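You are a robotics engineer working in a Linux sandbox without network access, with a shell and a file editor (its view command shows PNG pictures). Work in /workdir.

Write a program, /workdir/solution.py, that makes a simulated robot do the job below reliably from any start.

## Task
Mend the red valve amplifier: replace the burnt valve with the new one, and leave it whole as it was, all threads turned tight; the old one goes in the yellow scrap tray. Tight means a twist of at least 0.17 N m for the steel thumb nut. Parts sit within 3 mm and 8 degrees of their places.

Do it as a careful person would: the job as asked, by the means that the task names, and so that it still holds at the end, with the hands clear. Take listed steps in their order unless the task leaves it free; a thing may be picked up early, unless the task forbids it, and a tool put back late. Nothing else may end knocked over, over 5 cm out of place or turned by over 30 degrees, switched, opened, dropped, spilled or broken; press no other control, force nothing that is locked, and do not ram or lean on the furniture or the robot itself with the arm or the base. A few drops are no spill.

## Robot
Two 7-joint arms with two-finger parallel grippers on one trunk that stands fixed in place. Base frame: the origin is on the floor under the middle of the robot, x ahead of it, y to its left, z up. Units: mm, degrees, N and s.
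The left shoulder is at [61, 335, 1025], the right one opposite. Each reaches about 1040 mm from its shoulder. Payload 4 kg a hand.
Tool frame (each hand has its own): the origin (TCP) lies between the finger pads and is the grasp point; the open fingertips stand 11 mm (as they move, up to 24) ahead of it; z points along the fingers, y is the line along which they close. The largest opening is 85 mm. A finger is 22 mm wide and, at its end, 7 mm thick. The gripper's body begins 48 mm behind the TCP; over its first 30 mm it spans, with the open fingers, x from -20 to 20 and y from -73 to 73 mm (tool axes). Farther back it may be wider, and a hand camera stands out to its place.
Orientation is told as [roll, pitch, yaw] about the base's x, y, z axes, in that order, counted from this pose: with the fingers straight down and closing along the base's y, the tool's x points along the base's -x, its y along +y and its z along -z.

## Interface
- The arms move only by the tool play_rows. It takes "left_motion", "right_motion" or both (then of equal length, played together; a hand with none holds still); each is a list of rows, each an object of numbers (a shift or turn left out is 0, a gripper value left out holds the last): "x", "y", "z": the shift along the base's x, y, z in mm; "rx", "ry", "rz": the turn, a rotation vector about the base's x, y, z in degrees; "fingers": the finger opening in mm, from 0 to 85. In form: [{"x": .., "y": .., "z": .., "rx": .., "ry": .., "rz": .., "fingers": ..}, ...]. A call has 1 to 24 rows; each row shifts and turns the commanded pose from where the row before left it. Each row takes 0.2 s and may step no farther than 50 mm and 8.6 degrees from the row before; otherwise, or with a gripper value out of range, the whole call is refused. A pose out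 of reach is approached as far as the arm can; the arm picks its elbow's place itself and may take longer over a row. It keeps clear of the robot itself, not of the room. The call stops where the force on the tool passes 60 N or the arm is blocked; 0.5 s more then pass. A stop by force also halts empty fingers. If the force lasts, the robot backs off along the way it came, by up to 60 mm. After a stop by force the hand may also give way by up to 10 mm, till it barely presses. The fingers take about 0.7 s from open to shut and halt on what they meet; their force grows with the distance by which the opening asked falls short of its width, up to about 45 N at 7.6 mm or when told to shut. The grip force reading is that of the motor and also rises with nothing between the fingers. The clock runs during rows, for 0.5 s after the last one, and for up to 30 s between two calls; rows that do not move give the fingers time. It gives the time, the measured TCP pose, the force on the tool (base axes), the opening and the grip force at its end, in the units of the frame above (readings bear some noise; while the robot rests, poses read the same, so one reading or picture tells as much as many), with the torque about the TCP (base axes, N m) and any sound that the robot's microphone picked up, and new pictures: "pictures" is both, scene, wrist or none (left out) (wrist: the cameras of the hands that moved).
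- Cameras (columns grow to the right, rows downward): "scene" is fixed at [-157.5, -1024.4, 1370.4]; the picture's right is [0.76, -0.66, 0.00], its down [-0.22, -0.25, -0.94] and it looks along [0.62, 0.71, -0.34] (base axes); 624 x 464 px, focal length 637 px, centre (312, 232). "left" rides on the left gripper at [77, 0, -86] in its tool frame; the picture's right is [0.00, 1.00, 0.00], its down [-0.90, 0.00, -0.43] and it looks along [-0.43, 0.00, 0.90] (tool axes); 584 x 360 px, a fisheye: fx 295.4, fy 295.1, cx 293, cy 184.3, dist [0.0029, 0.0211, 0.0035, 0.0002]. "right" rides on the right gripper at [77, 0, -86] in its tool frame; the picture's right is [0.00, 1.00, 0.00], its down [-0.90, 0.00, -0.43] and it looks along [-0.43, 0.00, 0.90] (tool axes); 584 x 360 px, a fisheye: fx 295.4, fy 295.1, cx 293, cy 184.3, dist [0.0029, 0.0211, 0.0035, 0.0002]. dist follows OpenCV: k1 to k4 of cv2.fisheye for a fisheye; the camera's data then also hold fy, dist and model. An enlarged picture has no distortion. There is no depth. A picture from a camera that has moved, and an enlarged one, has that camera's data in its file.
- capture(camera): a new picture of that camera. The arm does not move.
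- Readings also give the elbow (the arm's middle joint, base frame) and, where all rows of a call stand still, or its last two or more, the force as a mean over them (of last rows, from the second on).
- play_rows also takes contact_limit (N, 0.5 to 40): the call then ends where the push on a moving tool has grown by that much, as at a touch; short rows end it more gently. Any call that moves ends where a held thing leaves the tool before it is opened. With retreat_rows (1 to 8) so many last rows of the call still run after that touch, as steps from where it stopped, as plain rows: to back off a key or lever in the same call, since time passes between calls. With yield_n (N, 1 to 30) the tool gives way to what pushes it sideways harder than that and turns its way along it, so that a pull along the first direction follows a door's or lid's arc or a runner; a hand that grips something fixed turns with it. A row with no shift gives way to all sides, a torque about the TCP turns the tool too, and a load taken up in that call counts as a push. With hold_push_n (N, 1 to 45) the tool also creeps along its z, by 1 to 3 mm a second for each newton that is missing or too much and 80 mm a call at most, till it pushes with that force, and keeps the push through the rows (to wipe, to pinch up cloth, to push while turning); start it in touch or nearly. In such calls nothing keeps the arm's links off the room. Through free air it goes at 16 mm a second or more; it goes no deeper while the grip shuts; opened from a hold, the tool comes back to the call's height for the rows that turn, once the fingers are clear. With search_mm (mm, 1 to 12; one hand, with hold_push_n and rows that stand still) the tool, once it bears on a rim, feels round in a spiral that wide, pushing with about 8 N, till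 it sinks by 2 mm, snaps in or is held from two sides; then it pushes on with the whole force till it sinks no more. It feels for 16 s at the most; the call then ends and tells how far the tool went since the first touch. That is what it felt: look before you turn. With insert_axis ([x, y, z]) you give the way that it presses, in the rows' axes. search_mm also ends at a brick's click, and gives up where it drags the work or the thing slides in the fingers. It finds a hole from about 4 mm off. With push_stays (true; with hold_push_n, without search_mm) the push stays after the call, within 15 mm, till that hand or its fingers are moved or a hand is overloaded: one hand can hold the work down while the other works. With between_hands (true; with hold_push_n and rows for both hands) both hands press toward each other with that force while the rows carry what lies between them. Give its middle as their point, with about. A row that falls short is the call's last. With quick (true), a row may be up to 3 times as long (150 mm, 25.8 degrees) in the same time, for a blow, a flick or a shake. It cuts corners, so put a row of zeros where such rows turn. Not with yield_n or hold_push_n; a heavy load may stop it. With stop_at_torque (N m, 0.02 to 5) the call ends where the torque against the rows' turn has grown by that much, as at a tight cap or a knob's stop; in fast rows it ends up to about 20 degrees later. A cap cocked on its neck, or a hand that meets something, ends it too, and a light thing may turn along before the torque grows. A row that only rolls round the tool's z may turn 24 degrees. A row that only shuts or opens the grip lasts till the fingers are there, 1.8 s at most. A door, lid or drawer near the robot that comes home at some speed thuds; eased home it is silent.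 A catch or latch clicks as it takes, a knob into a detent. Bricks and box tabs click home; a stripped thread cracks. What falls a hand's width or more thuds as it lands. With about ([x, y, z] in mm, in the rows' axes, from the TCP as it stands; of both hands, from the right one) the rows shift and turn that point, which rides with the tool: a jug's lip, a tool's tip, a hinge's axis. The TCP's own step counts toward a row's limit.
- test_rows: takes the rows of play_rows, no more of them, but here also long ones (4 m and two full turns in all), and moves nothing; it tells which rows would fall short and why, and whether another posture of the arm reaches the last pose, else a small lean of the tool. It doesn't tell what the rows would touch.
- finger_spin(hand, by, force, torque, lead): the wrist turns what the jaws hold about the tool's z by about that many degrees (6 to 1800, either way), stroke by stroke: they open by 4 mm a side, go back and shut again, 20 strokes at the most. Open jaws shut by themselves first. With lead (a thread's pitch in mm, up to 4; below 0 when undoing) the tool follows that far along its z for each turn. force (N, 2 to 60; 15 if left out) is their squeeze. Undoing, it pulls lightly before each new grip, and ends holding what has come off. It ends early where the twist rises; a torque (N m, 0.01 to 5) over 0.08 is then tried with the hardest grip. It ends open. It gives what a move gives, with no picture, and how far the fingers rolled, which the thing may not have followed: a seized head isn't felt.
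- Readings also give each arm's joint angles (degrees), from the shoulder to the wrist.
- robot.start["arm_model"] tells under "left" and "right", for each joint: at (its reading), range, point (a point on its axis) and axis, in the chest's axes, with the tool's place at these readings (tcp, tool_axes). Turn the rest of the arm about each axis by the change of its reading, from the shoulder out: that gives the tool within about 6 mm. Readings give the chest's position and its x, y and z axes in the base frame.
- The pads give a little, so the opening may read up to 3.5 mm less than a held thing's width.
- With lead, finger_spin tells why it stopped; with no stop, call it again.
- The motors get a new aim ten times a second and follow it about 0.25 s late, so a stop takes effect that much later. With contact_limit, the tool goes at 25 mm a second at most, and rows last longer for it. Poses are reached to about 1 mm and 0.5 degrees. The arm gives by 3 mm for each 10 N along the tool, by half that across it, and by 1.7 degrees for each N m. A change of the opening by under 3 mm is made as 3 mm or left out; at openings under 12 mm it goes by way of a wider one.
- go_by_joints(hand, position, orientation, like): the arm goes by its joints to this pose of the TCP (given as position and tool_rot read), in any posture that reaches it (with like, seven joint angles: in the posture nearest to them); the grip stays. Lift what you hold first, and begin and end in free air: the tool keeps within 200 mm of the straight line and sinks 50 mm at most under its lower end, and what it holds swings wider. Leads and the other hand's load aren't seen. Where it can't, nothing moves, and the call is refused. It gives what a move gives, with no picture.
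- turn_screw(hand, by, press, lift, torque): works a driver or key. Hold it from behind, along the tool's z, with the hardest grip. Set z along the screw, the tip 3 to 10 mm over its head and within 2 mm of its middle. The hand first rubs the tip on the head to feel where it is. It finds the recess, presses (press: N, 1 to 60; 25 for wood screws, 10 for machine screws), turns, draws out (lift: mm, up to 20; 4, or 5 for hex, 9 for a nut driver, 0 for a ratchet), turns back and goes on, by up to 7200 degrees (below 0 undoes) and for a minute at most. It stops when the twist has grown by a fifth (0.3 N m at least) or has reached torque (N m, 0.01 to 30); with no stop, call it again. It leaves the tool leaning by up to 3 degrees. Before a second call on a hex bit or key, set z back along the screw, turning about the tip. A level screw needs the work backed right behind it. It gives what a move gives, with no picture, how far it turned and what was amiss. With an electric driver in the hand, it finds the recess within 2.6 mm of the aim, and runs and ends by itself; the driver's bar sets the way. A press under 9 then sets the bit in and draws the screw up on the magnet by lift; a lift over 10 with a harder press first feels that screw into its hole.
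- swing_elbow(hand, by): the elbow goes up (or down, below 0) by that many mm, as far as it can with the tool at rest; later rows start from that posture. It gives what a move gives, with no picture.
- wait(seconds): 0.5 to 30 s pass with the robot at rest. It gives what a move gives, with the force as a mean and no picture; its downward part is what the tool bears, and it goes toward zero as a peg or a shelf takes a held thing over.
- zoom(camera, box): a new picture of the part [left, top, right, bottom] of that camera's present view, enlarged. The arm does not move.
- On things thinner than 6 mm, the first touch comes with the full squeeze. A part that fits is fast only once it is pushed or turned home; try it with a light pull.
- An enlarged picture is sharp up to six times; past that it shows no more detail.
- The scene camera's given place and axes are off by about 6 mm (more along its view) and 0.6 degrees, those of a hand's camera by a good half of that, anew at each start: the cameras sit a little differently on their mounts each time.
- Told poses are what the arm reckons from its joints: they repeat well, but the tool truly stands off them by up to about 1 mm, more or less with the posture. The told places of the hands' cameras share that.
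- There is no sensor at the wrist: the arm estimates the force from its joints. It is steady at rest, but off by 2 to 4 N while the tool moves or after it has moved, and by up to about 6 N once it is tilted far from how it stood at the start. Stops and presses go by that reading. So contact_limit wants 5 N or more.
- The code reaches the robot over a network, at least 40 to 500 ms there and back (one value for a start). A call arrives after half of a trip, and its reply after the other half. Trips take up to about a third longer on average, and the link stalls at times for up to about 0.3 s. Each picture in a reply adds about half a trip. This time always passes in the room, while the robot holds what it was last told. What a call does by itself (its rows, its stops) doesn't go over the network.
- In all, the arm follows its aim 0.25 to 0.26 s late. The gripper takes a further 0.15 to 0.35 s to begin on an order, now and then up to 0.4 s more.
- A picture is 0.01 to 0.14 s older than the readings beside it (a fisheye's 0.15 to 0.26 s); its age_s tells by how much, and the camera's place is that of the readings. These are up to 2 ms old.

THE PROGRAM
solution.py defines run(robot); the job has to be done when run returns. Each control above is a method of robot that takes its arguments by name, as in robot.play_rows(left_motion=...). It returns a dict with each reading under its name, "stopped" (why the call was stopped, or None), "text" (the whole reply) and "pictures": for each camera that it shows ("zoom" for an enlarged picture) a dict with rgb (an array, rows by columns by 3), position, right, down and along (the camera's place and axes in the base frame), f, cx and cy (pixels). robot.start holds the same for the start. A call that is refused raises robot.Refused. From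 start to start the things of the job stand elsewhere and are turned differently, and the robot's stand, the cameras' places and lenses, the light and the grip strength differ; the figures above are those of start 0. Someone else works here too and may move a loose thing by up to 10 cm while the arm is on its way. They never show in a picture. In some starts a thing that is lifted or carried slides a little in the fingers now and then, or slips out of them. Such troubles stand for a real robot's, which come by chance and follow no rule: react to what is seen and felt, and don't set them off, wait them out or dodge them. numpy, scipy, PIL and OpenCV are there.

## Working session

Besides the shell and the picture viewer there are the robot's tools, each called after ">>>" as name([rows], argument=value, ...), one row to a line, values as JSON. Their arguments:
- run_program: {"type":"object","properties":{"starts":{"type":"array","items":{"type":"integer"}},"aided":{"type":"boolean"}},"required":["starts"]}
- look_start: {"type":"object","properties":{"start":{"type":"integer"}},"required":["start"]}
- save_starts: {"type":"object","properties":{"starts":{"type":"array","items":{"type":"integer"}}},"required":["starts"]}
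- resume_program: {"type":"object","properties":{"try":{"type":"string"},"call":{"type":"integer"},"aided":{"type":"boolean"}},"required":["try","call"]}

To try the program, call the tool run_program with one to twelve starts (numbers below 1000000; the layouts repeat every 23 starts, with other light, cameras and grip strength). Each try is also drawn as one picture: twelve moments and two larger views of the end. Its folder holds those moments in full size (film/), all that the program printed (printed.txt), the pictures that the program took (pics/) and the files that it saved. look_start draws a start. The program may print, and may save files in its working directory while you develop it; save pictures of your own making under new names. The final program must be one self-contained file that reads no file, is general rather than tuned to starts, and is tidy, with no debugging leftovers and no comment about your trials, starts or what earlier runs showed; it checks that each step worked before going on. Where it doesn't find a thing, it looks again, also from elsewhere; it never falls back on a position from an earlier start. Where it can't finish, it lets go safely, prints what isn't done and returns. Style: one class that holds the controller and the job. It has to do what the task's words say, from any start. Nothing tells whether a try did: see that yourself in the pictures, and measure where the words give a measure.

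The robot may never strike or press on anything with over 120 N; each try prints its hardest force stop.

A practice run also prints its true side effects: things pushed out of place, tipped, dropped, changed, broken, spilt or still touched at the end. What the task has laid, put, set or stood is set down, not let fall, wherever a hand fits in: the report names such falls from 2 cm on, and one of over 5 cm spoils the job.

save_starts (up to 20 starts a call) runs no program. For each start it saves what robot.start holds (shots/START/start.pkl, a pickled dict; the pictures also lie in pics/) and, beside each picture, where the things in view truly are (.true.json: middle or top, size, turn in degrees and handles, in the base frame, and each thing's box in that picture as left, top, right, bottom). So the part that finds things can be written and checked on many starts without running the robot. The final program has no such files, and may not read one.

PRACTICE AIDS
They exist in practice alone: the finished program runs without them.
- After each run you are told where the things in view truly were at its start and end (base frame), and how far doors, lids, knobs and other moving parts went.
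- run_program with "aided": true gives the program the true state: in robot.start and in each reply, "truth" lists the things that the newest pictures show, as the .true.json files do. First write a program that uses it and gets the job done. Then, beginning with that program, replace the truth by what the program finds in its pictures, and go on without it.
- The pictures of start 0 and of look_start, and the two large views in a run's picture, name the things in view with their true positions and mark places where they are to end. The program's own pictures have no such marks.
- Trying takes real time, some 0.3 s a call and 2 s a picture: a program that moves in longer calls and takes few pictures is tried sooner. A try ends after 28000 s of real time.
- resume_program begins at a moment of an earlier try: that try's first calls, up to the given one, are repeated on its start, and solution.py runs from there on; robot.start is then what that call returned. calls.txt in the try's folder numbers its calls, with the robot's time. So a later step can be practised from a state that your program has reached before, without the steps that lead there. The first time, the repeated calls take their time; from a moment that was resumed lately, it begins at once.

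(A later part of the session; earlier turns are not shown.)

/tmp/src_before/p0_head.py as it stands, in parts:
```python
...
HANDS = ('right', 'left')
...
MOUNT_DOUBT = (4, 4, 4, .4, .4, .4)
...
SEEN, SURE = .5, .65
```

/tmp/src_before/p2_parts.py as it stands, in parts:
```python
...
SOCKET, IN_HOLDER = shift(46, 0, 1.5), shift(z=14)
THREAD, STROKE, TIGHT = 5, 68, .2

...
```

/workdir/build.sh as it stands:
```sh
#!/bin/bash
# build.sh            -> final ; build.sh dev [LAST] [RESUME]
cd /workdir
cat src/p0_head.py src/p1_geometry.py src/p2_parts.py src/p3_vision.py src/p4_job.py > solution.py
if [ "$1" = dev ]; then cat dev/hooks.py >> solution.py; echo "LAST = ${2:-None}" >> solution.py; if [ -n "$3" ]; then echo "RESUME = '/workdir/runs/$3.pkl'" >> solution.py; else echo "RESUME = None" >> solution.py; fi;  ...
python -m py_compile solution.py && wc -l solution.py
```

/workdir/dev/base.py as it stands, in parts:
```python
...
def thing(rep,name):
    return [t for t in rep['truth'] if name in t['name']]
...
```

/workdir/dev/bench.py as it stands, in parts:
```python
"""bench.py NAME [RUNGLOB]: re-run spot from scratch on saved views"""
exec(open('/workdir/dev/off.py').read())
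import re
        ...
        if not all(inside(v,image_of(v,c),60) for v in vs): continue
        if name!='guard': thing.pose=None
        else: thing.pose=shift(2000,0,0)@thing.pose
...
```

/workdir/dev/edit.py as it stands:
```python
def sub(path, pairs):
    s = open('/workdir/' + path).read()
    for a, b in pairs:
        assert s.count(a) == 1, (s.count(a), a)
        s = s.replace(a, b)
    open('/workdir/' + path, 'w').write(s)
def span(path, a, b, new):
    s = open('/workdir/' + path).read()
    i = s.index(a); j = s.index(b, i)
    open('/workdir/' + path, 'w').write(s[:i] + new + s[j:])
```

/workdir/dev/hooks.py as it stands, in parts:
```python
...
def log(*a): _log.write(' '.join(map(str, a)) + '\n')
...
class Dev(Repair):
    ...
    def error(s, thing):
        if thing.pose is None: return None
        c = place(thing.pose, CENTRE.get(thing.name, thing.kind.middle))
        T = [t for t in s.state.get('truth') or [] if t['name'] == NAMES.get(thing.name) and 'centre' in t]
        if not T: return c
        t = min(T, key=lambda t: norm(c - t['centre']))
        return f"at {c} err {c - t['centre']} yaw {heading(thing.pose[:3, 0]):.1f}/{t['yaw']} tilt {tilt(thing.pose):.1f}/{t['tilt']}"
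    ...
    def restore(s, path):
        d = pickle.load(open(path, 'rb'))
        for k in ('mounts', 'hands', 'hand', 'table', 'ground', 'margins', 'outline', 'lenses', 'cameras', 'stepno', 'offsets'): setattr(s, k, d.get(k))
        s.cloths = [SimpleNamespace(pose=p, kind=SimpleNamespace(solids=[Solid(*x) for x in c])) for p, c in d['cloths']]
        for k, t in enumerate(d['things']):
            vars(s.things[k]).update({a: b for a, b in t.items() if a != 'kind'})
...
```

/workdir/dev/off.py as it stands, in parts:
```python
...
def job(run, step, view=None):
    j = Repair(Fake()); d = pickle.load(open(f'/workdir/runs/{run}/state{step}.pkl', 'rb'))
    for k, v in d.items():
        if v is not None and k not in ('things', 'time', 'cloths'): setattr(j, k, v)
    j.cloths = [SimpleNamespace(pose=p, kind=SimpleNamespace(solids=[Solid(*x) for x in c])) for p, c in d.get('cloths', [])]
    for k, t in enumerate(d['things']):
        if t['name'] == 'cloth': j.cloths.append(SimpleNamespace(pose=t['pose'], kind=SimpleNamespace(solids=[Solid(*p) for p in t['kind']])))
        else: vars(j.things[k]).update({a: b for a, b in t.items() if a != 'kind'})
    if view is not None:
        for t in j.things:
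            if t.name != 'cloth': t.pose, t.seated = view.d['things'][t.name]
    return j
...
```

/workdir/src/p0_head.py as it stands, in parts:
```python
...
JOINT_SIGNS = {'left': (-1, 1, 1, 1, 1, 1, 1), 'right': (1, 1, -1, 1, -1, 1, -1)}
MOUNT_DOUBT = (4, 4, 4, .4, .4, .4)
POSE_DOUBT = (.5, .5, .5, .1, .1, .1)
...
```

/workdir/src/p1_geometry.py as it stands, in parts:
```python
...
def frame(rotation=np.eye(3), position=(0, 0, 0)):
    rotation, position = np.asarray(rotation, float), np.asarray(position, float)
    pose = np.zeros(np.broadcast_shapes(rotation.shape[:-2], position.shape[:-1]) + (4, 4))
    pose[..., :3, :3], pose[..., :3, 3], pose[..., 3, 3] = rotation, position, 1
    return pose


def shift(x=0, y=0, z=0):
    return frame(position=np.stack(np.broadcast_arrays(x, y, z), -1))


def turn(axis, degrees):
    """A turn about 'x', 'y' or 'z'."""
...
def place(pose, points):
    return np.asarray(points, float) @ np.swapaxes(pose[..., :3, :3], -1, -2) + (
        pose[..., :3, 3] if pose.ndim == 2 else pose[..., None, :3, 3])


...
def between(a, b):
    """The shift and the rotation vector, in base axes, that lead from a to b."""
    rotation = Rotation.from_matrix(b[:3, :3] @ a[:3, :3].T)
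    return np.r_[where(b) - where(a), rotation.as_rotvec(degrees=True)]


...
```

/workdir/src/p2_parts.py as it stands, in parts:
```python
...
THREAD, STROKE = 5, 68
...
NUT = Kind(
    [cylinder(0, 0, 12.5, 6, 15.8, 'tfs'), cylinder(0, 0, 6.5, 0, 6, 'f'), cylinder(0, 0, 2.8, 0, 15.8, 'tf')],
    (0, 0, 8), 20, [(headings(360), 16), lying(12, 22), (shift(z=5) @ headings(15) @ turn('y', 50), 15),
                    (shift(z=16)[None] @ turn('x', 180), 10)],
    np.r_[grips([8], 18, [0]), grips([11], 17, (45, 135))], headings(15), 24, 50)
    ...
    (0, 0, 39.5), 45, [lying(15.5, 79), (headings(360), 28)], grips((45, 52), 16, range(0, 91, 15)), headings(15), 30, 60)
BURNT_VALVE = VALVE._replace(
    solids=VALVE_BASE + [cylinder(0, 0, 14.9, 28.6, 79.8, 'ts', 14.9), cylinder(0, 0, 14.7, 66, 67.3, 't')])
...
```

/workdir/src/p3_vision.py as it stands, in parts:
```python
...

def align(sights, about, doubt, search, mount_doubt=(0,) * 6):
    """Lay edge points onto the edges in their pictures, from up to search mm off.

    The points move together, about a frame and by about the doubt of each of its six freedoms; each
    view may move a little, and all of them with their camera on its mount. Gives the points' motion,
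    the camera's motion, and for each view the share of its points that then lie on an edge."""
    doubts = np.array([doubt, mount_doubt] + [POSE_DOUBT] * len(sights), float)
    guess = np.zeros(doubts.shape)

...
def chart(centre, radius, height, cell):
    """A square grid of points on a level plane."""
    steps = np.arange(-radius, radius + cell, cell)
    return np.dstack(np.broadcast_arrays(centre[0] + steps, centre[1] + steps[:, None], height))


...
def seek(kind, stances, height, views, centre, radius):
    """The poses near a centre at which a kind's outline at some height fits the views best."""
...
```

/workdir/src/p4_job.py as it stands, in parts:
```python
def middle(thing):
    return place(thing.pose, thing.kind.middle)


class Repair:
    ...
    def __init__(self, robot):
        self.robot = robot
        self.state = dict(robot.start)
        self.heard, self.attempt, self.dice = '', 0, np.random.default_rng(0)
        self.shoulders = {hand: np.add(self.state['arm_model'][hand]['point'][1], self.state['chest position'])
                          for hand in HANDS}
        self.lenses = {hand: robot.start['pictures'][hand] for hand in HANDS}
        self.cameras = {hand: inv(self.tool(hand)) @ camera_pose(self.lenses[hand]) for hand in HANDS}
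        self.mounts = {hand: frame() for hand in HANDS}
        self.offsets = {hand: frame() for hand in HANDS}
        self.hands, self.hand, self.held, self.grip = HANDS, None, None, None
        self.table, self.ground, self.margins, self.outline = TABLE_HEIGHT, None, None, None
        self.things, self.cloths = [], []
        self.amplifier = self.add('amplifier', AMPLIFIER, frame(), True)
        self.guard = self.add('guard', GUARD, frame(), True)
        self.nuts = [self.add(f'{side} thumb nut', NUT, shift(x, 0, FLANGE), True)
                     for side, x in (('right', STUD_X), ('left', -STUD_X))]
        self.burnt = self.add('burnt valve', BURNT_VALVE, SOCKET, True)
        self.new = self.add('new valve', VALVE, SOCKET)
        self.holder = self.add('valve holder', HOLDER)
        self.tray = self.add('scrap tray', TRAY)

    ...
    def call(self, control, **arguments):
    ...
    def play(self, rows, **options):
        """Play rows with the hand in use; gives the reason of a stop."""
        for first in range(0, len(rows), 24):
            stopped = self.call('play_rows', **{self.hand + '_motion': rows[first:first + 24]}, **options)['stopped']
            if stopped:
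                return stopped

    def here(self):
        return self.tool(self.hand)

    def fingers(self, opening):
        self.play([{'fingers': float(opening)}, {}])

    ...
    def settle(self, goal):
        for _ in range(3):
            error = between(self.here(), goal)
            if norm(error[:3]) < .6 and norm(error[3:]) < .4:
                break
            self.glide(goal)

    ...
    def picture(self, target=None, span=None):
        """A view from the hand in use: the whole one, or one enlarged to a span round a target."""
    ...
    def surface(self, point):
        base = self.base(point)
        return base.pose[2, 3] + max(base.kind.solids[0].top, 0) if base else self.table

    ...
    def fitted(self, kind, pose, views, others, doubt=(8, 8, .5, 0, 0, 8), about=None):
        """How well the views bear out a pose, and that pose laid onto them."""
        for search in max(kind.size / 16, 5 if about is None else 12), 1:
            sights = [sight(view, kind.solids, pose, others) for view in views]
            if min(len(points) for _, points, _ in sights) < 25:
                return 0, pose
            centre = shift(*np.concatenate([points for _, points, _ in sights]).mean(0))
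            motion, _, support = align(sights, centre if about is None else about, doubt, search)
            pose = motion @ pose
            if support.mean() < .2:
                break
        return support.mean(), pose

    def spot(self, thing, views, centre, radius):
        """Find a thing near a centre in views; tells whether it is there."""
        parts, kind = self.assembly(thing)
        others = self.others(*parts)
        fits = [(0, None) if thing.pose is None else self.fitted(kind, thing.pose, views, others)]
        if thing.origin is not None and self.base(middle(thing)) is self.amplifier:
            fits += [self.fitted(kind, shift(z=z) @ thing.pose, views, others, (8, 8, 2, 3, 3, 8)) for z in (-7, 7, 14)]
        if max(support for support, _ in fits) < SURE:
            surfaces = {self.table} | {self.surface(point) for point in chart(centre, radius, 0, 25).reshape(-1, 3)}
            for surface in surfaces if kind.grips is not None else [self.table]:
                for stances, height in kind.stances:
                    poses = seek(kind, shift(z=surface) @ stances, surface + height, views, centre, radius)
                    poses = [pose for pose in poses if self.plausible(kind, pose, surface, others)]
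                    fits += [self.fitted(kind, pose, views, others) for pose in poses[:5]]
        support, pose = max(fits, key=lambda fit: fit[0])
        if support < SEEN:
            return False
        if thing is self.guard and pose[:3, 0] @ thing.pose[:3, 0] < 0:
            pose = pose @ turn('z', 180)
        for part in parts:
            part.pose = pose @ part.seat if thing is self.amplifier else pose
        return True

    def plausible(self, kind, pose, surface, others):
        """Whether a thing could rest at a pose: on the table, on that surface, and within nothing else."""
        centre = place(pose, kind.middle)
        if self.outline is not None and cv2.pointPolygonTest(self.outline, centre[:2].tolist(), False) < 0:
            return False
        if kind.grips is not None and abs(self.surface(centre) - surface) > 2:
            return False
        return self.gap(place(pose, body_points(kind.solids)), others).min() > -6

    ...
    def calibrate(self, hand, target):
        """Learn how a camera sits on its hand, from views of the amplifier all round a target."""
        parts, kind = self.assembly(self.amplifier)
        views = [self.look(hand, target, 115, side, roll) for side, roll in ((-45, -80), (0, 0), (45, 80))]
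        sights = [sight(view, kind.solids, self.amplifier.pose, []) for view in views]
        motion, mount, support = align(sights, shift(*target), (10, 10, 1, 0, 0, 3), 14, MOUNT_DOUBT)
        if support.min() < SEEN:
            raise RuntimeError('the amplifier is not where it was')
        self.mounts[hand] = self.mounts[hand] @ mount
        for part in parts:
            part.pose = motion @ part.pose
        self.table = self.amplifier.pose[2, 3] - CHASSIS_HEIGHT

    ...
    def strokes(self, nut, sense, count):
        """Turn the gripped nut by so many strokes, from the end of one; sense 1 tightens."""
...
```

```bash
cd /workdir && cp /tmp/src_before/p3_vision.py src/p3_vision.py && cp /tmp/src_before/p2_parts.py src/p2_parts.py && sed -i 's/THREAD, STROKE, TIGHT = 5, 68, .2/THREAD, STROKE = 5, 68/; s/headings(10) @ turn(.y., 90)/headings(6) @ turn('"'y'"', 90)/' src/p2_parts.py && sed -i "s/BURNT_VALVE/VALVE/" src/p4_job.py && diff /tmp/src_before/p2_parts.py src/p2_parts.py; grep -h "new valve\|^!!" runs/025_start57/log.txt | cut -c1-230 | head -24; echo; grep -h "new valve\|^!!" runs/025_start48/log.txt | cut -c1-230 | head -12
```

```text
28c28
<     return shift(z=radius) @ headings(10) @ turn('y', 90) @ shift(z=-length / 2), radius
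---
>     return shift(z=radius) @ headings(6) @ turn('y', 90) @ shift(z=-length / 2), radius
40c40
< THREAD, STROKE, TIGHT = 5, 68, .2
---
> THREAD, STROKE = 5, 68
  spot new valve r130 right views [22, 23] False [0.05, 0.19, 0.17, 0.34, 0.32, 0.19, 0.16, 0.4, 0.14, 0.15, 0.06, 0.2, 0.07] None cpu 1.1
  spot new valve r130 right views [24, 25] False [0.05, 0.18, 0.18, 0.35, 0.36, 0.18, 0.2, 0.16, 0.15, 0.15, 0.07, 0.19, 0.14] None cpu 1.2
  spot new valve r130 right views [26, 27] False [0.0, 0.12, 0.12, 0.1, 0.09, 0.09, 0.23, 0.17, 0.19, 0.21, 0.05] None cpu 0.8
  spot new valve r130 right views [28, 29] False [0.0, 0.16, 0.26, 0.16, 0.15, 0.14, 0.1, 0.08, 0.05, 0.04, 0.05] None cpu 1.1
  spot new valve r130 right views [30, 31] False [0.15, 0.26, 0.26, 0.28, 0.27, 0.27, 0.13, 0.12, 0.03, 0.02, 0.02] None cpu 0.7
  spot new valve r130 right views [32, 33] False [0.0, 0.36, 0.23, 0.31, 0.3, 0.11, 0.12, 0.12, 0.26, 0.23, 0.08, 0.0, 0.0, 0.0, 0.3, 0.2, 0.11, 0.1, 0.06, 0.06, 0.05] None cpu 1.4
  spot new valve r130 right views [34, 35] False [0.0, 0.25, 0.26, 0.12, 0.22, 0.24, 0.07, 0.06] None cpu 0.5
  spot new valve r130 right views [36, 37] False [0.0, 0.11, 0.12, 0.13, 0.12, 0.32, 0.19, 0.14, 0.09, 0.09, 0.07] None cpu 0.6
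  spot new valve r130 right views [38, 39] False [0.0, 0.44, 0.21, 0.33, 0.16, 0.13, 0.13, 0.29, 0.3, 0.31, 0.33, 0.3, 0.15, 0.07, 0.1, 0.12, 0.08] None cpu 1.2
  spot new valve r130 right views [40, 41] False [0.0, 0.12, 0.12, 0.11, 0.1, 0.12, 0.15, 0.11, 0.09, 0.1, 0.03] None cpu 0.6
  spot new valve r130 right views [42, 43] False [0.0, 0.12, 0.08, 0.09, 0.11, 0.08, 0.1, 0.16, 0.16, 0.05, 0.12] None cpu 0.6
  spot new valve r130 left views [44, 45] True [0.0, 0.63, 0.54, 0.25, 0.67, 0.29, 0.2, 0.22, 0.2, 0.38, 0.18, 0.2, 0.17, 0.16, 0.18, 0.13, 0.13, 0.08, 0.06, 0.21, 0.08] at [541.    1.5 812. ] err [-104.   328.5   47. ] yaw 75.4/-
  spot new valve r25 left views [46, 47] False [0.0, 0.43, 0.3, 0.37, 0.31, 0.27, 0.35, 0.44] at [541.    1.5 812. ] err [-104.   328.5   47. ] yaw 75.4/-96.0 tilt 90.0/91 cpu 0.6
  spot new valve r130 right views [48, 49] False [0.0, 0.16, 0.15, 0.13, 0.16, 0.16, 0.12, 0.07, 0.05, 0.05] None cpu 0.5
  spot new valve r130 right views [50, 51] False [0.0, 0.12, 0.15, 0.09, 0.09, 0.06, 0.09, 0.09, 0.09, 0.04, 0.15] None cpu 0.6
  spot new valve r130 left views [52, 53] False [0.0, 0.3, 0.22, 0.44, 0.39, 0.21, 0.27, 0.25, 0.28, 0.35, 0.26, 0.26, 0.25, 0.14, 0.11, 0.21, 0.14, 0.14] None cpu 1.2
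  spot new valve r130 left views [54, 55] False [0.0, 0.35, 0.3, 0.2, 0.17, 0.28, 0.3, 0.13, 0.29, 0.07, 0.08, 0.15, 0.18, 0.26, 0.1, 0.12, 0.24, 0.14, 0.06, 0.28, 0.14, 0.11, 0.09] None cpu 1.7
  spot new valve r130 left views [56, 57] False [0.0, 0.23, 0.23, 0.18, 0.14, 0.14, 0.18, 0.07, 0.08, 0.13, 0.09] None cpu 0.9
  spot new valve r130 left views [58, 59] False [0.0, 0.26, 0.25, 0.2, 0.18, 0.26, 0.2, 0.11, 0.11, 0.1, 0.14] None cpu 0.6
  spot new valve r130 left views [60, 61] False [0.0, 0.16, 0.32, 0.17, 0.21, 0.12, 0.11, 0.26, 0.11, 0.06, 0.05, 0.12, 0.19, 0.23, 0.22, 0.18, 0.16, 0.14, 0.06, 0.06, 0.07] None cpu 1.2
!! the new valve is nowhere to be seen
  spot new valve r130 right views [78, 79] False [0.05, 0.17, 0.19, 0.32, 0.3, 0.18, 0.2, 0.4, 0.17, 0.12, 0.05, 0.06, 0.05] None cpu 1.0
  spot new valve r130 right views [80, 81] False [0.05, 0.18, 0.17, 0.33, 0.35, 0.18, 0.21, 0.16, 0.14, 0.14, 0.06, 0.07, 0.19] None cpu 1.1
  spot new valve r130 right views [82, 83] False [0.0, 0.13, 0.13, 0.12, 0.09, 0.11, 0.2, 0.16, 0.19, 0.2, 0.14] None cpu 0.6

  spot new valve r130 right views [22, 23] False [0.09, 0.36, 0.31, 0.27, 0.37, 0.37, 0.12, 0.17, 0.23, 0.27, 0.11] None cpu 0.9
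  spot new valve r130 right views [24, 25] False [0.15, 0.28, 0.28, 0.24, 0.24, 0.2, 0.16, 0.19, 0.22, 0.19, 0.15] None cpu 0.8
  spot new valve r130 right views [26, 27] False [0.0, 0.13, 0.13, 0.1, 0.14, 0.11, 0.19, 0.17, 0.18, 0.08, 0.11] None cpu 0.8
  spot new valve r130 right views [28, 29] False [0.0, 0.22, 0.25, 0.21, 0.29, 0.16, 0.08, 0.09, 0.11, 0.08, 0.13] None cpu 0.7
  spot new valve r130 right views [30, 31] True [0.0, 0.74, 0.38, 0.37, 0.27, 0.15, 0.28, 0.25, 0.2, 0.19, 0.24] at [ 730.5 -263.3  766.3] err [ 0.5 -0.3  0.3] yaw -100.2/-10.0 tilt 90.0/91 cpu 0.8
  spot new valve r25 right views [32, 33] True [0.21, 0.81] at [ 729.7 -263.   766. ] err [-0.3  0.   0. ] yaw -100.7/-10.0 tilt 90.0/91 cpu 0.0
  spot new valve r25 right views [59, 60] True [0.21, 0.79] at [ 730.8 -262.7  765.9] err [ 0.8  0.3 -0.1] yaw -100.8/-10.0 tilt 90.0/91 cpu 0.1
  grasp new valve right lean 45 camera below h 45 tool lean 45 cpu 0.0
  check new valve view 61 [0.76] at [ 730.8 -262.7  765.9] err [ 0.8  0.3 -0.1] yaw -100.8/-10.0 tilt 90.0/91
  lift new valve right strokes 0 width 29.5 force 34.0 joints [-37.  94. -89.  55.  50.  68.  71.] t 820.3
  inspect new valve view 62 [0.81, 0.71, 0.71, 0.68, 0.48] change [-0.8  0.1  0.4 -0.   1.   0. ] 
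  lowered new valve 4.3 [628. -16. 798.] joints [ 18.  60. -53.  94. 101.  76.  58.] t 844.1
```

```bash
cd /workdir && cat > /tmp/e.py <<'EOF'
exec(open('/workdir/dev/edit.py').read())
span('src/p4_job.py', "        if max(support for support, _ in fits) < SURE:\n            surfaces", "        support, pose = max(fits, key=lambda fit: fit[0])\n        if support < SEEN:", '''        if max(support for support, _ in fits) < SURE:
            surfaces = {self.table}
            if thing.pose is not None and kind.grips is not None:
                surfaces |= {self.surface(point) for point in chart(centre, radius, 0, 25).reshape(-1, 3)}
            fits += [fit for surface in surfaces for fit in self.finds(kind, surface, views, others, centre, radius)]
''')
sub('src/p4_job.py', [('''    def plausible(self, kind, pose, surface, others):''', '''    def finds(self, kind, surface, views, others, centre, radius):
        """The likeliest poses of a kind on a surface, each tried both ways round, with their support."""
        for stances, height in kind.stances:
            poses = seek(kind, shift(z=surface) @ stances, surface + height, views, centre, radius)
            for pose in [pose for pose in poses if self.plausible(kind, pose, surface, others)][:6]:
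                pivot = shift(*place(pose, kind.middle))
                for guess in pose, pivot @ turn('z', 180) @ inv(pivot) @ pose:
                    support, found = self.fitted(kind, guess, views, others)
                    yield support * self.plausible(kind, found, surface, others), found

    def plausible(self, kind, pose, surface, others):'''),
("            motion, _, support = align(sights, centre if about is None else about, doubt, search)\n",
 "            motion, _, support = align(sights, centre if about is None else about, doubt, search, self.doubts[self.hand])\n"),
("        self.offsets = {hand: frame() for hand in HANDS}\n", "        self.doubts = {hand: MOUNT_DOUBT for hand in HANDS}\n        self.offsets = {hand: frame() for hand in HANDS}\n"),
("        self.mounts[hand] = self.mounts[hand] @ mount\n", "        self.mounts[hand], self.doubts[hand] = self.mounts[hand] @ mount, np.zeros(6)\n"),
])
sub('src/p0_head.py', [("MOUNT_DOUBT = (4, 4, 4, .4, .4, .4)", "MOUNT_DOUBT = (4, 4, 7, .4, .4, .4)")])
sub('src/p3_vision.py', [("def align(sights, about, doubt, search, mount_doubt=(0,) * 6):", "def align(sights, about, doubt, search, mount_doubt):")])
sub('dev/hooks.py', [("'stepno', 'offsets')", "'stepno', 'offsets', 'doubts')"), ("        s.cloths = [SimpleNamespace(pose=p", "        s.doubts = s.doubts or {h: np.zeros(6) for h in HANDS}\n        s.cloths = [SimpleNamespace(pose=p")])
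sub('dev/off.py', [("    j.cloths = [Simple", "    j.doubts = {h: np.zeros(6) for h in HANDS}; j.hand = j.hand or 'left'\n    j.cloths = [Simple")])
EOF
python /tmp/e.py; (python dev/bench.py "new valve" > /tmp/b1.txt & (python dev/bench.py "burnt valve"; python dev/bench.py tray; python dev/bench.py holder) > /tmp/b2.txt; wait; cat /tmp/b1.txt /tmp/b2.txt)
```

```text
021_start14 new valve 130 (22, 23) False 99 0 0.22
021_start14 new valve 25 (24, 25) False 99 0 0.17
021_start21 new valve 130 (22, 23) False 99 0 0.27
021_start21 new valve 25 (24, 25) False 99 0 0.09
022_start14 new valve 130 (22, 23) False 99 0 0.2
022_start14 new valve 25 (24, 25) False 99 0 0.16
022_start14 new valve 25 (51, 52) False 99 0 0.12
022_start21 new valve 130 (22, 23) False 99 0 0.32
022_start21 new valve 25 (24, 25) False 99 0 0.09
022_start21 new valve 25 (51, 52) False 99 0 0.1
63 ok 53 good pct [0.63 0.67 0.79] bad pct [0.33 0.4  0.45] err [1.19 2.5 ] cpu 1.4
022_start1 burnt valve 25 (47, 48) False 99 0 0
022_start10 burnt valve 25 (80, 81) False 99 0 0
022_start12 burnt valve 25 (47, 48) False 99 0 0
022_start14 burnt valve 25 (47, 48) False 99 0 0
022_start16 burnt valve 25 (47, 48) False 99 0 0
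022_start17 burnt valve 25 (47, 48) False 99 0 0
022_start21 burnt valve 25 (47, 48) False 99 0 0
022_start4 burnt valve 25 (47, 48) False 99 0 0
022_start6 burnt valve 25 (47, 48) False 99 0 0
022_start7 burnt valve 25 (47, 48) False 99 0 0
022_start9 burnt valve 25 (47, 48) False 99 0 0
025_start46 burnt valve 25 (47, 48) False 99 0 0
025_start48 burnt valve 25 (55, 56) False 99 0 0
025_start49 burnt valve 25 (47, 48) False 99 0 0
025_start51 burnt valve 25 (47, 48) False 99 0 0
025_start57 burnt valve 25 (179, 180) False 99 0 0
025_start61 burnt valve 25 (47, 48) False 99 0 0
025_start64 burnt valve 25 (44, 45) False 99 0 0
025_start65 burnt valve 25 (48, 49) False 99 0 0
025_start66 burnt valve 25 (47, 48) False 99 0 0
022_start12 scrap tray 130 (14, 15) True 1.9 0.78 0.52
022_start7 scrap tray 130 (14, 15) True 5.4 0.71 0.53
022_start9 scrap tray 130 (14, 15) True 3.1 0.76 0.52
025_start57 scrap tray 130 (14, 15) True 3.3 0.65 0.5
025_start61 scrap tray 130 (14, 15) True 4.6 0.74 0.51
025_start64 scrap tray 25 (35, 36) False 99 0.47 0.22
025_start66 scrap tray 130 (14, 15) True 2.0 0.81 0.51
64 ok 63 good pct [0.52 0.66 0.77] bad pct [0.39 0.5  0.53] err [1.95 3.11] cpu 0.8
021_start14 valve holder 130 (22, 23) True 0.8 0.81 0.5
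022_start1 valve holder 25 (20, 21) True 1.0 0.99 0.52
022_start14 valve holder 130 (22, 23) True 0.7 0.81 0.51
025_start48 valve holder 130 (22, 23) True 0.9 0.96 0.51
025_start57 valve holder 130 (18, 19) True 1.8 0.97 0.58
025_start64 valve holder 130 (15, 16) True 0.4 0.94 0.52
66 ok 66 good pct [0.77 0.81 0.97] bad pct [0.4  0.49 0.58] err [1.15 2.65] cpu 0.7Traceback (most recent call last):
  File "/workdir/dev/bench.py", line 38, in <module>
    print(len(o),'ok',k.sum(),'good pct',np.percentile(o[k,1],[0,10,50]),'bad pct',np.percentile(o[:,2],[50,90,100]),'err',np.percentile(o[k,3],[50,90]),'cpu',round((time.time()-t0)/len(o),1))
                                         ~~~~~~~~~~~~~^^^^^^^^^^^^^^^^^^
    return _quantile_unchecked(
        a, q, axis, out, overwrite_input, method, keepdims, weights)
    return _ureduce(a,
                    func=_quantile_ureduce_func,
    ...<5 lines>...
                    overwrite_input=overwrite_input,
                    method=method)
    r = func(a, **kwargs)
    result = _quantile(arr,
                       quantiles=q,
    ...<2 lines>...
                       out=out,
                       weights=wgt)
    slices_having_nans = np.isnan(arr[-1, ...])
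                                  ~~~^^^^^^^^^
IndexError: index -1 is out of bounds for axis 0 with size 0
```

```bash
cd /workdir && sed -i "s/        if name!='guard': thing.pose=None/        if name not in ('guard','burnt valve') and 'nut' not in name: thing.pose=None/" dev/bench.py && (python dev/bench.py "nut" > /tmp/b1.txt & (python dev/bench.py "burnt valve"; python dev/bench.py guard) > /tmp/b2.txt; wait; cat /tmp/b1.txt /tmp/b2.txt); grep -h "spot scrap tray" runs/025_start*/log.txt | sed 's/.*views//; s/ at .*//' | cut -c1-70 | awk '{print}' | head -60
```

```text
40 ok 40 good pct [0.87 0.89 0.92] bad pct [0.14 0.2  0.27] err [1.01 2.  ] cpu 2.6
20 ok 20 good pct [0.79 0.81 0.84] bad pct [0.41 0.44 0.47] err [1.03 1.94] cpu 1.7
022_start1 guard 25 (91, 92) False 99 0 0
022_start10 guard 25 (100, 101) False 99 0 0
022_start12 guard 25 (79, 80) False 99 0 0
022_start14 guard 25 (63, 64) False 99 0 0
022_start21 guard 25 (63, 64) False 99 0 0
022_start4 guard 25 (71, 72) False 99 0 0
022_start6 guard 25 (67, 68) False 99 0 0
022_start7 guard 25 (63, 64) False 99 0 0
022_start9 guard 25 (67, 68) False 99 0 0
025_start46 guard 25 (63, 64) False 99 0 0
025_start48 guard 25 (71, 72) False 99 0 0
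025_start49 guard 25 (63, 64) False 99 0 0
025_start51 guard 25 (63, 64) False 99 0 0
025_start57 guard 25 (217, 218) False 99 0 0
025_start61 guard 25 (67, 68) False 99 0 0
025_start64 guard 25 (69, 70) False 99 0 0
025_start65 guard 25 (79, 80) False 99 0 0
025_start66 guard 25 (63, 64) False 99 0 0
43 ok 25 good pct [0.83 0.86 0.9 ] bad pct [0.   0.11 0.18] err [0.95 1.98] cpu 0.3
 [14, 15] True [0.71, 0.24, 0.22, 0.22, 0.28]
 [16, 17] True [0.8]
 [38, 39] True [0.77]
 [45, 46] True [0.77]
 [14, 15] True [0.77, 0.54, 0.24, 0.29, 0.38]
 [16, 17] True [0.84]
 [46, 47] True [0.83]
 [53, 54] True [0.84]
 [14, 15] True [0.78, 0.3, 0.2, 0.2, 0.24]
 [16, 17] True [0.78]
 [38, 39] True [0.74]
 [45, 46] True [0.79]
 [14, 15] True [0.58, 0.33, 0.24, 0.17, 0.2]
 [16, 17] True [0.79]
 [38, 39] True [0.8]
 [45, 46] True [0.8]
 [14, 15] True [0.81, 0.48, 0.2, 0.2, 0.21]
 [16, 17] True [0.81]
 [74, 75] True [0.78]
 [128, 129] True [0.78]
 [170, 171] True [0.78]
 [177, 178] True [0.76]
 [14, 15] True [0.71, 0.51, 0.27, 0.15, 0.19]
 [16, 17] True [0.87]
 [38, 39] True [0.82]
 [45, 46] True [0.81]
 [11, 12] True [0.73, 0.24, 0.24, 0.24, 0.25]
 [13, 14] True [0.73]
 [35, 36] True [0.72]
 [42, 43] True [0.72]
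 [14, 15] True [0.79, 0.35, 0.24, 0.31, 0.29]
 [16, 17] True [0.83]
 [38, 39] True [0.84]
 [46, 47] True [0.79]
 [14, 15] True [0.81, 0.48, 0.18, 0.22, 0.14]
 [16, 17] True [0.8]
 [38, 39] True [0.79]
 [45, 46] True [0.79]
```

```bash
cd /workdir && grep -n "stop_at_torque\|finger_spin" dev/*.py /tmp/src_before/*.py | cut -c1-220; grep -h "  tighten" runs/025_start*/log.txt | cut -c1-200 | head -24
```

```text
dev/e11.py:7:        rep=d.note(robot.finger_spin(hand='right',by=60,lead=0.8,torque=tq)); d.sync('right')
dev/e2.py:5:        rep=d.note(robot.finger_spin(hand='right',by=by)); d.show('right','spin'); print(rep['text'].split('left_position')[0][:400], '|', rep['text'][-300:])
dev/e3.py:8:        rep=d.note(robot.finger_spin(hand='right',by=by,lead=-1,torque=0.6)); d.show('right','spin'); print(brief(rep))
  tighten -1:0.06 -2:0.09 -3:-0.18 -4:0.08 -5:0.11 -6:0.19 -7:0.30 -8:0.12 z 828.0
  tighten -1:0.04 -2:0.09 -3:-0.04 -4:0.25 -5:-0.05 -6:-0.09 -7:0.10 -8:0.10 -9:0.03 -10:0.06 -11:-0.06 -12:-0.16 -13:0.47 -14:0.29 z 828.8
  tighten -1:0.09 -2:0.17 -3:0.14 -4:0.15 -5:0.05 -6:-0.02 -7:0.08 -8:0.10 -9:0.19 -10:0.08 z 830.0
  tighten -1:0.21 -2:0.03 -3:0.06 -4:0.01 -5:0.18 -6:-0.01 -7:-0.03 -8:0.03 -9:0.12 -10:0.10 -11:-0.16 -12:0.24 -13:0.17 -14:-0.07 -15:0.34 -16:0.02 -17:0.01 -18:-0.02 -19:0.14 -20:0.00 -21:0.14 -22:0
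  tighten -1:0.03 -2:-0.13 -3:-0.01 -4:0.05 -5:0.05 -6:-0.05 -7:0.00 -8:-0.07 -9:-0.27 -10:-0.02 -11:-0.10 -12:-0.14 -13:-0.02 -14:-0.27 -15:-0.11 -16:-0.11 -17:-0.11 -18:-0.15 -19:-0.06 -20:-0.09 -21
  tighten -46:-0.11 -47:-0.07 -48:-0.29 -49:0.12 -50:-0.18 -51:-0.04 -52:-0.19 -53:-0.27 -54:0.04 -55:-0.11 -56:-0.05 -57:-0.26 -58:-0.06 -59:-0.10 -60:0.06 -61:-0.17 -62:0.05 -63:0.11 -64:-0.16 -65:-
  tighten -91:-0.03 -92:-0.02 -93:-0.30 -94:-0.17 -95:-0.22 -96:-0.02 -97:-0.22 -98:-0.09 -99:-0.16 -100:-0.05 -101:-0.32 -102:-0.18 -103:-0.19 -104:-0.20 -105:0.01 -106:-0.14 -107:-0.36 -108:-0.26 -1
  tighten -136:-0.19 -137:-0.06 -138:-0.16 -139:-0.12 -140:-0.15 -141:-0.07 -142:-0.12 -143:-0.12 -144:0.03 -145:-0.13 -146:-0.11 -147:-0.10 -148:-0.05 -149:0.03 -150:-0.02 -151:-0.15 -152:-0.18 -153:
  tighten -181:-0.21 -182:-0.13 -183:-0.20 -184:-0.16 -185:-0.12 -186:-0.06 -187:-0.13 -188:-0.18 -189:-0.09 -190:-0.15 -191:-0.20 -192:-0.26 -193:-0.33 -194:-0.20 -195:-0.15 -196:-0.21 -197:-0.22 -19
  tighten -226:-0.08 -227:-0.13 -228:-0.01 -229:-0.25 -230:-0.04 -231:-0.17 -232:-0.04 -233:-0.10 -234:-0.16 -235:-0.06 -236:-0.10 -237:-0.05 -238:-0.09 -239:-0.10 -240:-0.14 -241:-0.22 -242:0.01 -243
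  tighten -271:-0.14 -272:-0.10 -273:0.00 -274:-0.15 -275:-0.11 -276:-0.07 -277:-0.04 -278:0.02 -279:-0.13 -280:-0.10 -281:-0.20 -282:-0.09 -283:-0.06 -284:0.01 -285:-0.13 -286:-0.18 -287:0.00 -288:-0
  tighten -316:-0.07 -317:-0.29 -318:-0.20 -319:-0.10 -320:-0.18 -321:-0.23 -322:-0.20 -323:-0.05 -324:-0.07 -325:-0.23 -326:-0.19 -327:0.00 -328:-0.20 -329:-0.02 -330:-0.11 -331:-0.02 -332:-0.19 -333
  tighten -361:-0.27 -362:-0.25 -363:-0.18 -364:-0.07 -365:-0.16 -366:-0.06 -367:-0.17 -368:-0.46 -369:-0.12 -370:-0.10 -371:-0.07 -372:-0.28 -373:-0.25 -374:-0.09 -375:-0.37 -376:-0.12 -377:-0.06 -37
  tighten -1:-0.07 -2:0.14 -3:-0.02 -4:0.11 -5:0.12 -6:0.18 -7:0.16 -8:0.17 z 829.2
  tighten -1:0.13 -2:0.15 -3:0.08 -4:0.17 -5:0.21 -6:0.26 z 828.9
  tighten -1:0.19 -2:0.09 -3:0.03 -4:0.34 -5:0.20 z 829.0
  tighten -1:0.14 -2:0.16 -3:0.16 -4:0.20 -5:0.22 z 829.2
  tighten -1:0.15 -2:0.13 -3:0.14 -4:0.07 -5:0.14 -6:0.06 -7:-0.01 -8:0.09 -9:0.22 z 830.6
  tighten -1:0.01 -2:0.11 -3:0.10 -4:-0.10 -5:0.04 -6:0.17 -7:0.17 -8:-0.01 -9:0.02 -10:0.10 -11:0.07 -12:0.06 -13:0.03 -14:0.11 -15:0.12 -16:0.02 -17:0.13 -18:0.10 -19:0.12 z 830.8
  tighten -1:0.30 -2:0.22 -3:0.31 z 829.3
  tighten -1:0.03 -2:0.28 -3:0.13 -4:0.26 z 828.8
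  tighten -1:0.13 -2:0.14 -3:0.20 -4:0.15 -5:0.42 z 830.1
  tighten -1:0.04 -2:0.23 -3:0.01 -4:0.13 -5:0.16 -6:0.06 -7:-0.06 -8:0.06 -9:0.22 -10:0.19 z 828.7
  tighten -1:0.28 -2:0.21 -3:0.32 z 831.8
```

```bash
cd /workdir && grep -n "^==\|centre" runs/025_start49/log.txt | cut -c1-140 | tail -22 | head -12; head -3 runs/025_start49/calls.txt; ls runs/025_start49 | head -30; cat dev/e11.py
```

```text
1:== survey [] t 0.0 cpu 0 wall 0
17:== remove_nut ['right thumb nut'] t 147.1 cpu 10 wall 155
20:  centre right [-0.8 -1.1  0. ] total [-0.8 -1.1  0. ] F [0.9, 1.6, -0.9] at [566.4 -84.1 830.2]
29:== remove_nut ['left thumb nut'] t 355.7 cpu 11 wall 394
32:  centre left [-2.4  1.   0. ] total [-2.4  1.   0. ] F [0.8, -0.2, -0.4] at [631.9 159.5 829.6]
41:== park ['guard'] t 568.1 cpu 11 wall 659
53:== scrap_valve [] t 627.8 cpu 12 wall 723
69:== fit_valve [] t 699.9 cpu 14 wall 814
85:== fit_guard [] t 771.0 cpu 15 wall 909
100:== fit_nut ['right thumb nut'] t 838.1 cpu 16 wall 988
115:  centre right [ 0.3 -0.2  0. ] total [-0.5 -1.3  0. ] F [-0.9, 1.2, -1.5] at [566.4 -83.5 830.5]
120:  centre right [0.  0.1 0. ] total [-0.4 -1.3  0. ] F [-1.0, 1.1, -2.4] at [566.4 -83.5 829.1]
1 9.2 s go_by_joints
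2 18.2 s go_by_joints
3 18.3 s test_rows
calls.txt
film
film.png
log.txt
pics
printed.txt
solution.py
state0.pkl
state1.pkl
state2.pkl
state3.pkl
state4.pkl
state5.pkl
state6.pkl
state7.pkl
state8.pkl
v
def run(robot):
    d=Dev2(robot)
    d.quiet=True
    for k,tq in enumerate([.22,.22,.22,.22,.22,.3,.3,.4,.4,.6,.6,1.5]):
        fine(d,'right',np.array([616,-149,828]),ori(0,0,-92+31))
        t0=d.last['time_s']
        rep=d.note(robot.finger_spin(hand='right',by=60,lead=0.8,torque=tq)); d.sync('right')
        print(tq,round(d.last['time_s']-t0,1),d.last['right_position'],d.last['right_tool_rot'],d.last['right_width'],{k:v for k,v in brief(rep).items() if 'joints' not in k},d.true('nut')[1])
```

```bash
cd /workdir && grep -n " 838\.[0-9] s\| 83[67]\.[0-9] s" runs/025_start49/calls.txt; grep -l "finger_spin" runs/*/solution.py | head; for f in $(grep -l "tq in enumerate" runs/*/solution.py); do cut -c1-330 $(dirname $f)/printed.txt | head -14; done
```

```text
408:408 838.1 s play_rows
409:409 838.3 s zoom
410:410 838.8 s test_rows
runs/004_start23/solution.py
runs/005_start0/solution.py
runs/013_start0/solution.py
runs/017_start0/solution.py
runs/018_start0/solution.py
runs/018_start3/solution.py
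runs/019_start0/solution.py
runs/020_start0/solution.py
0.22 6.5 [617.3, -148.5, 828.2] [0.2, -0.1, -120.9] 36.0 {'stopped': None, 'time_s': 548.2, 'fingers rolled': 60.0, 'strokes': 1} ([616.0, -149.0, 807.0], -43.0, 0)
0.22 6.8 [617.3, -148.9, 827.7] [0.0, 0.1, -121.3] 35.2 {'stopped': None, 'time_s': 558.7, 'fingers rolled': 60.0, 'strokes': 1} ([616.0, -149.0, 807.0], -98.0, 0)
0.22 13.6 [616.9, -149.0, 828.2] [-0.1, 0.1, -84.0] 37.2 {'stopped': 'the twist at the wrist rose to the torque asked for', 'time_s': 577.8, 'fingers rolled': 17.0, 'strokes': 2} ([616.0, -149.0, 807.0], -106.0, 0)
0.22 12.1 [616.5, -149.0, 828.0] [-0.1, 0.1, -61.9] 37.5 {'stopped': 'the twist at the wrist rose to the torque asked for', 'time_s': 592.5, 'fingers rolled': 1.0, 'strokes': 2} ([616.0, -149.0, 807.0], -108.0, 0)
0.22 12.3 [616.6, -149.1, 827.9] [0.0, 0.1, -64.9] 37.2 {'stopped': 'the twist at the wrist rose to the torque asked for', 'time_s': 607.1, 'fingers rolled': 2.0, 'strokes': 2} ([616.0, -149.0, 807.0], -120.0, 0)
0.3 12.7 [616.3, -148.5, 828.5] [0.0, -0.4, -64.9] 36.0 {'stopped': 'the twist at the wrist rose to the torque asked for', 'time_s': 627.6, 'fingers rolled': 1.0, 'strokes': 2} ([616.0, -149.0, 807.0], -133.0, 0)
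0.3 12.1 [616.4, -148.6, 828.1] [0.0, 0.1, -67.0] 35.2 {'stopped': 'the twist at the wrist rose to the torque asked for', 'time_s': 647.5, 'fingers rolled': 2.0, 'strokes': 2} ([616.0, -149.0, 807.0], -135.0, 0)
0.4 12.2 [616.3, -148.5, 827.8] [0.1, 0.2, -71.2] 36.0 {'stopped': 'the twist at the wrist rose to the torque asked for', 'time_s': 661.9, 'fingers rolled': 2.0, 'strokes': 2} ([616.0, -149.0, 807.0], -138.0, 0)
0.4 12.3 [616.5, -149.2, 827.9] [0.1, 0.2, -73.0] 36.0 {'stopped': 'the twist at the wrist rose to the torque asked for', 'time_s': 676.6, 'fingers rolled': 10.0, 'strokes': 2} ([616.0, -149.0, 807.0], -139.0, 0)
0.6 15.7 [616.8, -149.1, 828.0] [-0.1, 0.1, -123.3] 36.5 {'stopped': None, 'time_s': 694.7, 'fingers rolled': 60.0, 'strokes': 2} ([616.0, -149.0, 807.0], -140.0, 0)
0.6 15.4 [616.8, -149.3, 827.8] [0.3, -0.3, -124.5] 36.5 {'stopped': None, 'time_s': 717.4, 'fingers rolled': 60.0, 'strokes': 2} ([616.0, -149.0, 807.0], -141.0, 0)
1.5 7.7 [616.9, -149.3, 827.5] [-0.2, 0.0, -120.8] 37.2 {'stopped': None, 'time_s': 730.6, 'fingers rolled': 60.0, 'strokes': 1} ([616.0, -149.0, 807.0], -142.0, 0)
```

```bash
cd /workdir && cat > dev/extra.py <<'EOF'
def tighten(s, nut):
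    T = lambda: s.state[s.hand + '_ft_torque'][2]
    def reset():
        s.fingers(NUT.width + 8); s.settle(end @ turn('z', -STROKE) ); 
    def A(limit, n):
        reset(); s.fingers(0); a = s.here()
        r = s.play([{'rz': -STROKE / n}] * n, stop_at_torque=limit)
        return f"{'S' if r else '-'}{abs(between(a, s.here())[5]):.0f}"
    def B():
        reset(); t0 = T(); s.fingers(0); out = [T() - t0]
        for k in range(6):
            s.play([{'rz': -STROKE / 6}, {}, {}]); out.append(T() - t0)
        return np.round(np.array(out) * 100).astype(int)
    def C(limit):
        reset(); t = s.state['time_s']; r = s.call('finger_spin', hand=s.hand, by=60, torque=limit)
        return f"{'S' if r['stopped'] else '-'}{r['fingers rolled']:.0f}({s.state['time_s'] - t:.0f}s)"
    def yaw():
        s.picture(middle(nut), 40); return s.error(nut)
    end = s.here()
    log('end', end[:3, :3].round(2).tolist())
    for phase in 0, 1:
        log('A.2', [A(.2, 12) for _ in range(5)]); log('A.12', [A(.12, 12) for _ in range(4)]) 
        log('C', [C(.2) for _ in range(4)])
        for _ in range(4): log('B', B())
        log(yaw())
        if phase == 0:
            s.fingers(NUT.width + 8); s.settle(end); s.fingers(0); s.strokes(nut, 1, 22); end = s.here(); log(yaw())
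    s.fingers(NUT.width + 8)
Dev.tighten = tighten
EOF
./build.sh dev 8 025_start49/state7
```

```text
1459 solution.py
```

>>> resume_program(try="025_start49", call=408, aided=true)

```text
start 49: the program ran to its end; ended at 1380 s after 280 calls; force stops 0; side effects: none; picture: runs/026_start49/film.png
truly, at the start (base frame, mm): red valve amplifier middle [627.0, 31.0, 799.0], turned -105.0 degrees; black valve guard middle [599.0, 38.0, 840.0], turned -105.0 degrees; small valve middle [614.0, 96.0, 828.0], turned -105.0 degrees; small valve middle [604.0, 58.0, 828.0], turned -105.0 degrees; new valve middle [713.0, -328.0, 766.0], turned -173.0 degrees; steel thumb nut middle [631.0, 160.0, 807.0], turned -105.0 degrees; steel thumb nut middle [566.0, -83.0, 807.0], turned -105.0 degrees; burnt valve middle [587.0, -6.0, 837.0], turned -105.0 degrees; yellow scrap tray top [871.0, 199.0, 754.0], turned -85.0 degrees; blue cloth middle [668.0, 310.0, 771.0], its own corners [[555.0, 290.0, 751.0], [659.0, 310.0, 751.0], [793.0, 383.0, 752.0], [630.0, 268.0, 754.0]], 18% lying open; wooden valve holder middle [622.0, -283.0, 762.0], turned -85.0 degrees
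truly, at the end (base frame, mm): red valve amplifier middle [627.0, 31.0, 799.0], turned -105.0 degrees; black valve guard middle [599.0, 39.0, 840.0], turned -105.0 degrees; small valve middle [614.0, 96.0, 828.0], turned -105.0 degrees; small valve middle [604.0, 58.0, 828.0], turned -105.0 degrees; new valve middle [587.0, -6.0, 837.0], turned -12.0 degrees; steel thumb nut middle [538.0, 218.0, 758.0], turned -66.0 degrees; steel thumb nut middle [566.0, -83.0, 807.0], turned 85.0 degrees; burnt valve middle [868.0, 198.0, 770.0], turned 57.0 degrees; yellow scrap tray top [871.0, 199.0, 754.0], turned -85.0 degrees; blue cloth middle [668.0, 310.0, 771.0], its own corners [[555.0, 290.0, 751.0], [659.0, 310.0, 751.0], [793.0, 383.0, 752.0], [630.0, 268.0, 754.0]], 18% lying open; wooden valve holder middle [622.0, -283.0, 762.0], turned -85.0 degrees
The amplifier is mended.
```

```bash
cd /workdir && grep -v "    stop" runs/026_start49/log.txt | sed -n '/^end \[/,$p' | cut -c1-220
```

```text
end [[0.76, 0.65, 0.0], [0.65, -0.76, -0.01], [-0.0, 0.01, -1.0]]
A.2 ['-68', 'S18', 'S64', 'S5', '-68']
A.12 ['S2', 'S8', 'S3', 'S5']
C ['-60(6s)', '-60(6s)', '-60(6s)', '-60(7s)']
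B [ 5  5 23 18  6  8 10]
B [18  3 12  9  7  7  7]
B [  4  -3 -15   3  -3   7 -10]
B [-1 27 14 13  6 19 13]
at [566.1 -83.5 806.9] err [ 0.1 -0.5 -3.1] yaw -105.0/65.0 tilt 0.0/0
at [566.1 -83.5 806.9] err [ 0.1 -0.5 -0.1] yaw -105.0/92.0 tilt 0.0/0
A.2 ['S0', 'S0', 'S1', 'S0', 'S1']
A.12 ['S0', 'S0', 'S0', 'S0']
C ['S0(11s)', 'S0(11s)', 'S0(12s)', 'S0(11s)']
B [-3 44 25  0 43 30 16]
B [23 19 36 -2 36 15 25]
B [-2 31 10  1 22 30 -1]
B [ 6 49 16 18  9 46 34]
at [566.1 -83.5 806.9] err [ 0.1 -0.5 -0.1] yaw -105.0/85.0 tilt 0.0/0
== finish [] t 1375.2 cpu 2 wall 447
!! The amplifier is mended.
end 1379.7 wall 450
```

```bash
cd /workdir && grep -n "^==\|jump\|^!!\|joints" runs/025_start65/log.txt | cut -c1-210; grep -h "joints" runs/025_start*/log.txt | sed 's/.*joints \[//; s/\].*//' | tr -d '.' | awk '{ if ($2<0 || $1>110 || $1<-110) print }'
```

```text
1:== survey [] t 0.0 cpu 0 wall 0
2:    jump [ 36.   8.  -1.  78.   0.  93. 143.] [-52.  22. -49.  97.  24.  50. -19.]
3:    jump [ -9.  12. -38.  83.   8.  87. 152.] [-53.  21. -49.  97.  24.  50. -19.]
16:== remove_nut ['right thumb nut'] t 127.3 cpu 10 wall 138
20:  lift right thumb nut right strokes 33 width 23.2 force 42.6 joints [  6.  67. -52.  51.  48.  79.  96.] t 314.1
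26:  lowered right thumb nut -1.1 [ 673.2 -429.1  749.2] joints [-29.  67. -49.  64.  49.  68. 101.] t 331.5
28:== remove_nut ['left thumb nut'] t 334.1 cpu 11 wall 379
32:  lift left thumb nut left strokes 33 width 23.2 force 42.5 joints [  6.  48. -20.  79.  18.  57.  10.] t 531.9
38:  lowered left thumb nut -1.7 [603.2 270.9 749.2] joints [ -6.  52. -23.  83.  24.  51.  35.] t 545.2
40:== park ['guard'] t 547.9 cpu 11 wall 639
44:  lift guard right strokes 0 width 56.0 force 42.2 joints [ 10.  66. -54.  45.  34.  77.  63.] t 576.1
50:  lowered guard -0.3 [ 603.2 -324.1  749.2] joints [-35.  58. -54.  81.  33.  60.  71.] t 596.5
52:== scrap_valve [] t 599.6 cpu 12 wall 697
57:  lift burnt valve left strokes 0 width 28.8 force 42.6 joints [70. 63. 31. 76. 45. 50. 62.] t 632.6
66:  lowered burnt valve -2.1 [956.4 231.4 769.1] joints [  4.  69.   3.  45. -16.  36.  22.] t 656.0
70:== fit_valve [] t 672.6 cpu 14 wall 787
77:  lift valve holder right strokes 0 width 56.0 force 42.0 joints [-15.  59. -36.  78.  49.  37. -27.] t 704.5
83:  lowered valve holder -0.5 [ 767.6 -275.2  750.1] joints [-14.  62. -37.  70.  47.  41. -23.] t 717.0
90:  lift new valve right strokes 0 width 30.0 force 42.4 joints [ -8.  73. -21.  35.   4.  88. -96.] t 740.0
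97:  lowered new valve 13.4 [640.9  -3.4 796.9] joints [-16.  95. -79.  45.   8.  75.  98.] t 758.8
99:!! the new valve did not go home
110:  lowered new valve 7.6 [641.   -3.2 797.2] joints [-14.  95. -65.  42. -12.  79. 109.] t 805.7
113:== fit_guard [] t 813.4 cpu 16 wall 984
118:  lift guard right strokes 0 width 56.0 force 42.5 joints [136. -70. 103.  84.  56.  71.  57.] t 846.0
119:    jump refused [ 603.3 -325.3 1039.3] [ 628.3   40.2 1039.2] [139. -56.  93.  64.  44.  95.  62.]
120:    jump refused [ 603.3 -325.3 1039.3] [ 543.1 -468.3 1019.2] [139. -56.  93.  64.  44.  95.  62.]
121:!! the right hand did not get there: None
122:    jump refused [ 603.4 -325.5 1139.2] [ 490.    42.5 1041.4] [147. -50.  93.  45.  43. 110.  67.]
123:    jump refused [ 603.4 -325.5 1139.2] [ 543.1 -468.3 1019.2] [147. -50.  93.  45.  43. 110.  67.]
124:!! the right hand did not get there: None
125:    jump refused [ 582.8 -322.3 1215.4] [ 493.7   87.2 1041.4] [160. -38. 144.  26.   7. 118.  84.]
126:    jump refused [ 582.8 -322.3 1215.4] [ 543.1 -468.3 1019.2] [160. -38. 144.  26.   7. 118.  84.]
127:!! the right hand did not get there: None
133:  lowered guard -0.7 [ 603.2 -429.1  749.2] joints [140. -53. 144.  78.  16.  60.  96.] t 874.5
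135:    jump [141. -42. 139.  57.  11.  90.  96.] [ 29.  28. -35.  81.  45.  64. -42.]
140:  lift guard right strokes 0 width 56.0 force 42.0 joints [-24.  48. -24.  80.  22.  57.  84.] t 923.1
147:  lowered guard -1.0 [628.3  41.1 795.6] joints [ 26.  63. -27.  36.  24.  84.  64.] t 944.9
150:== fit_nut ['right thumb nut'] t 956.9 cpu 19 wall 1162
155:  lift right thumb nut right strokes 33 width 22.8 force 42.6 joints [-28.  66. -46.  62.  45.  68. 104.] t 989.3
162:  lowered right thumb nut -2.5 [662.9 -80.4 803.8] joints [  8.  64. -43.  51.  40.  76.  65.] t 1005.5
167:== fit_nut ['left thumb nut'] t 1187.5 cpu 20 wall 1481
172:  lift left thumb nut left strokes 33 width 22.8 force 42.9 joints [ 20.  51.  24.  85. -24.  50.  72.] t 1224.3
179:  lowered left thumb nut 3.4 [592.8 161.6 803.2] joints [ 30.  47.  22.  79. -18.  59.  70.] t 1237.2
189:== finish [] t 1454.5 cpu 21 wall 1930
190:!! The amplifier is mended.
 45 -65  95 113  69  77  70
129 -40 116 111  43  57   1
113 -73 106  83  71  76  49
108 -49 103 128  62  58  -8
136 -70 103  84  56  71  57
140 -53 144  78  16  60  96
```

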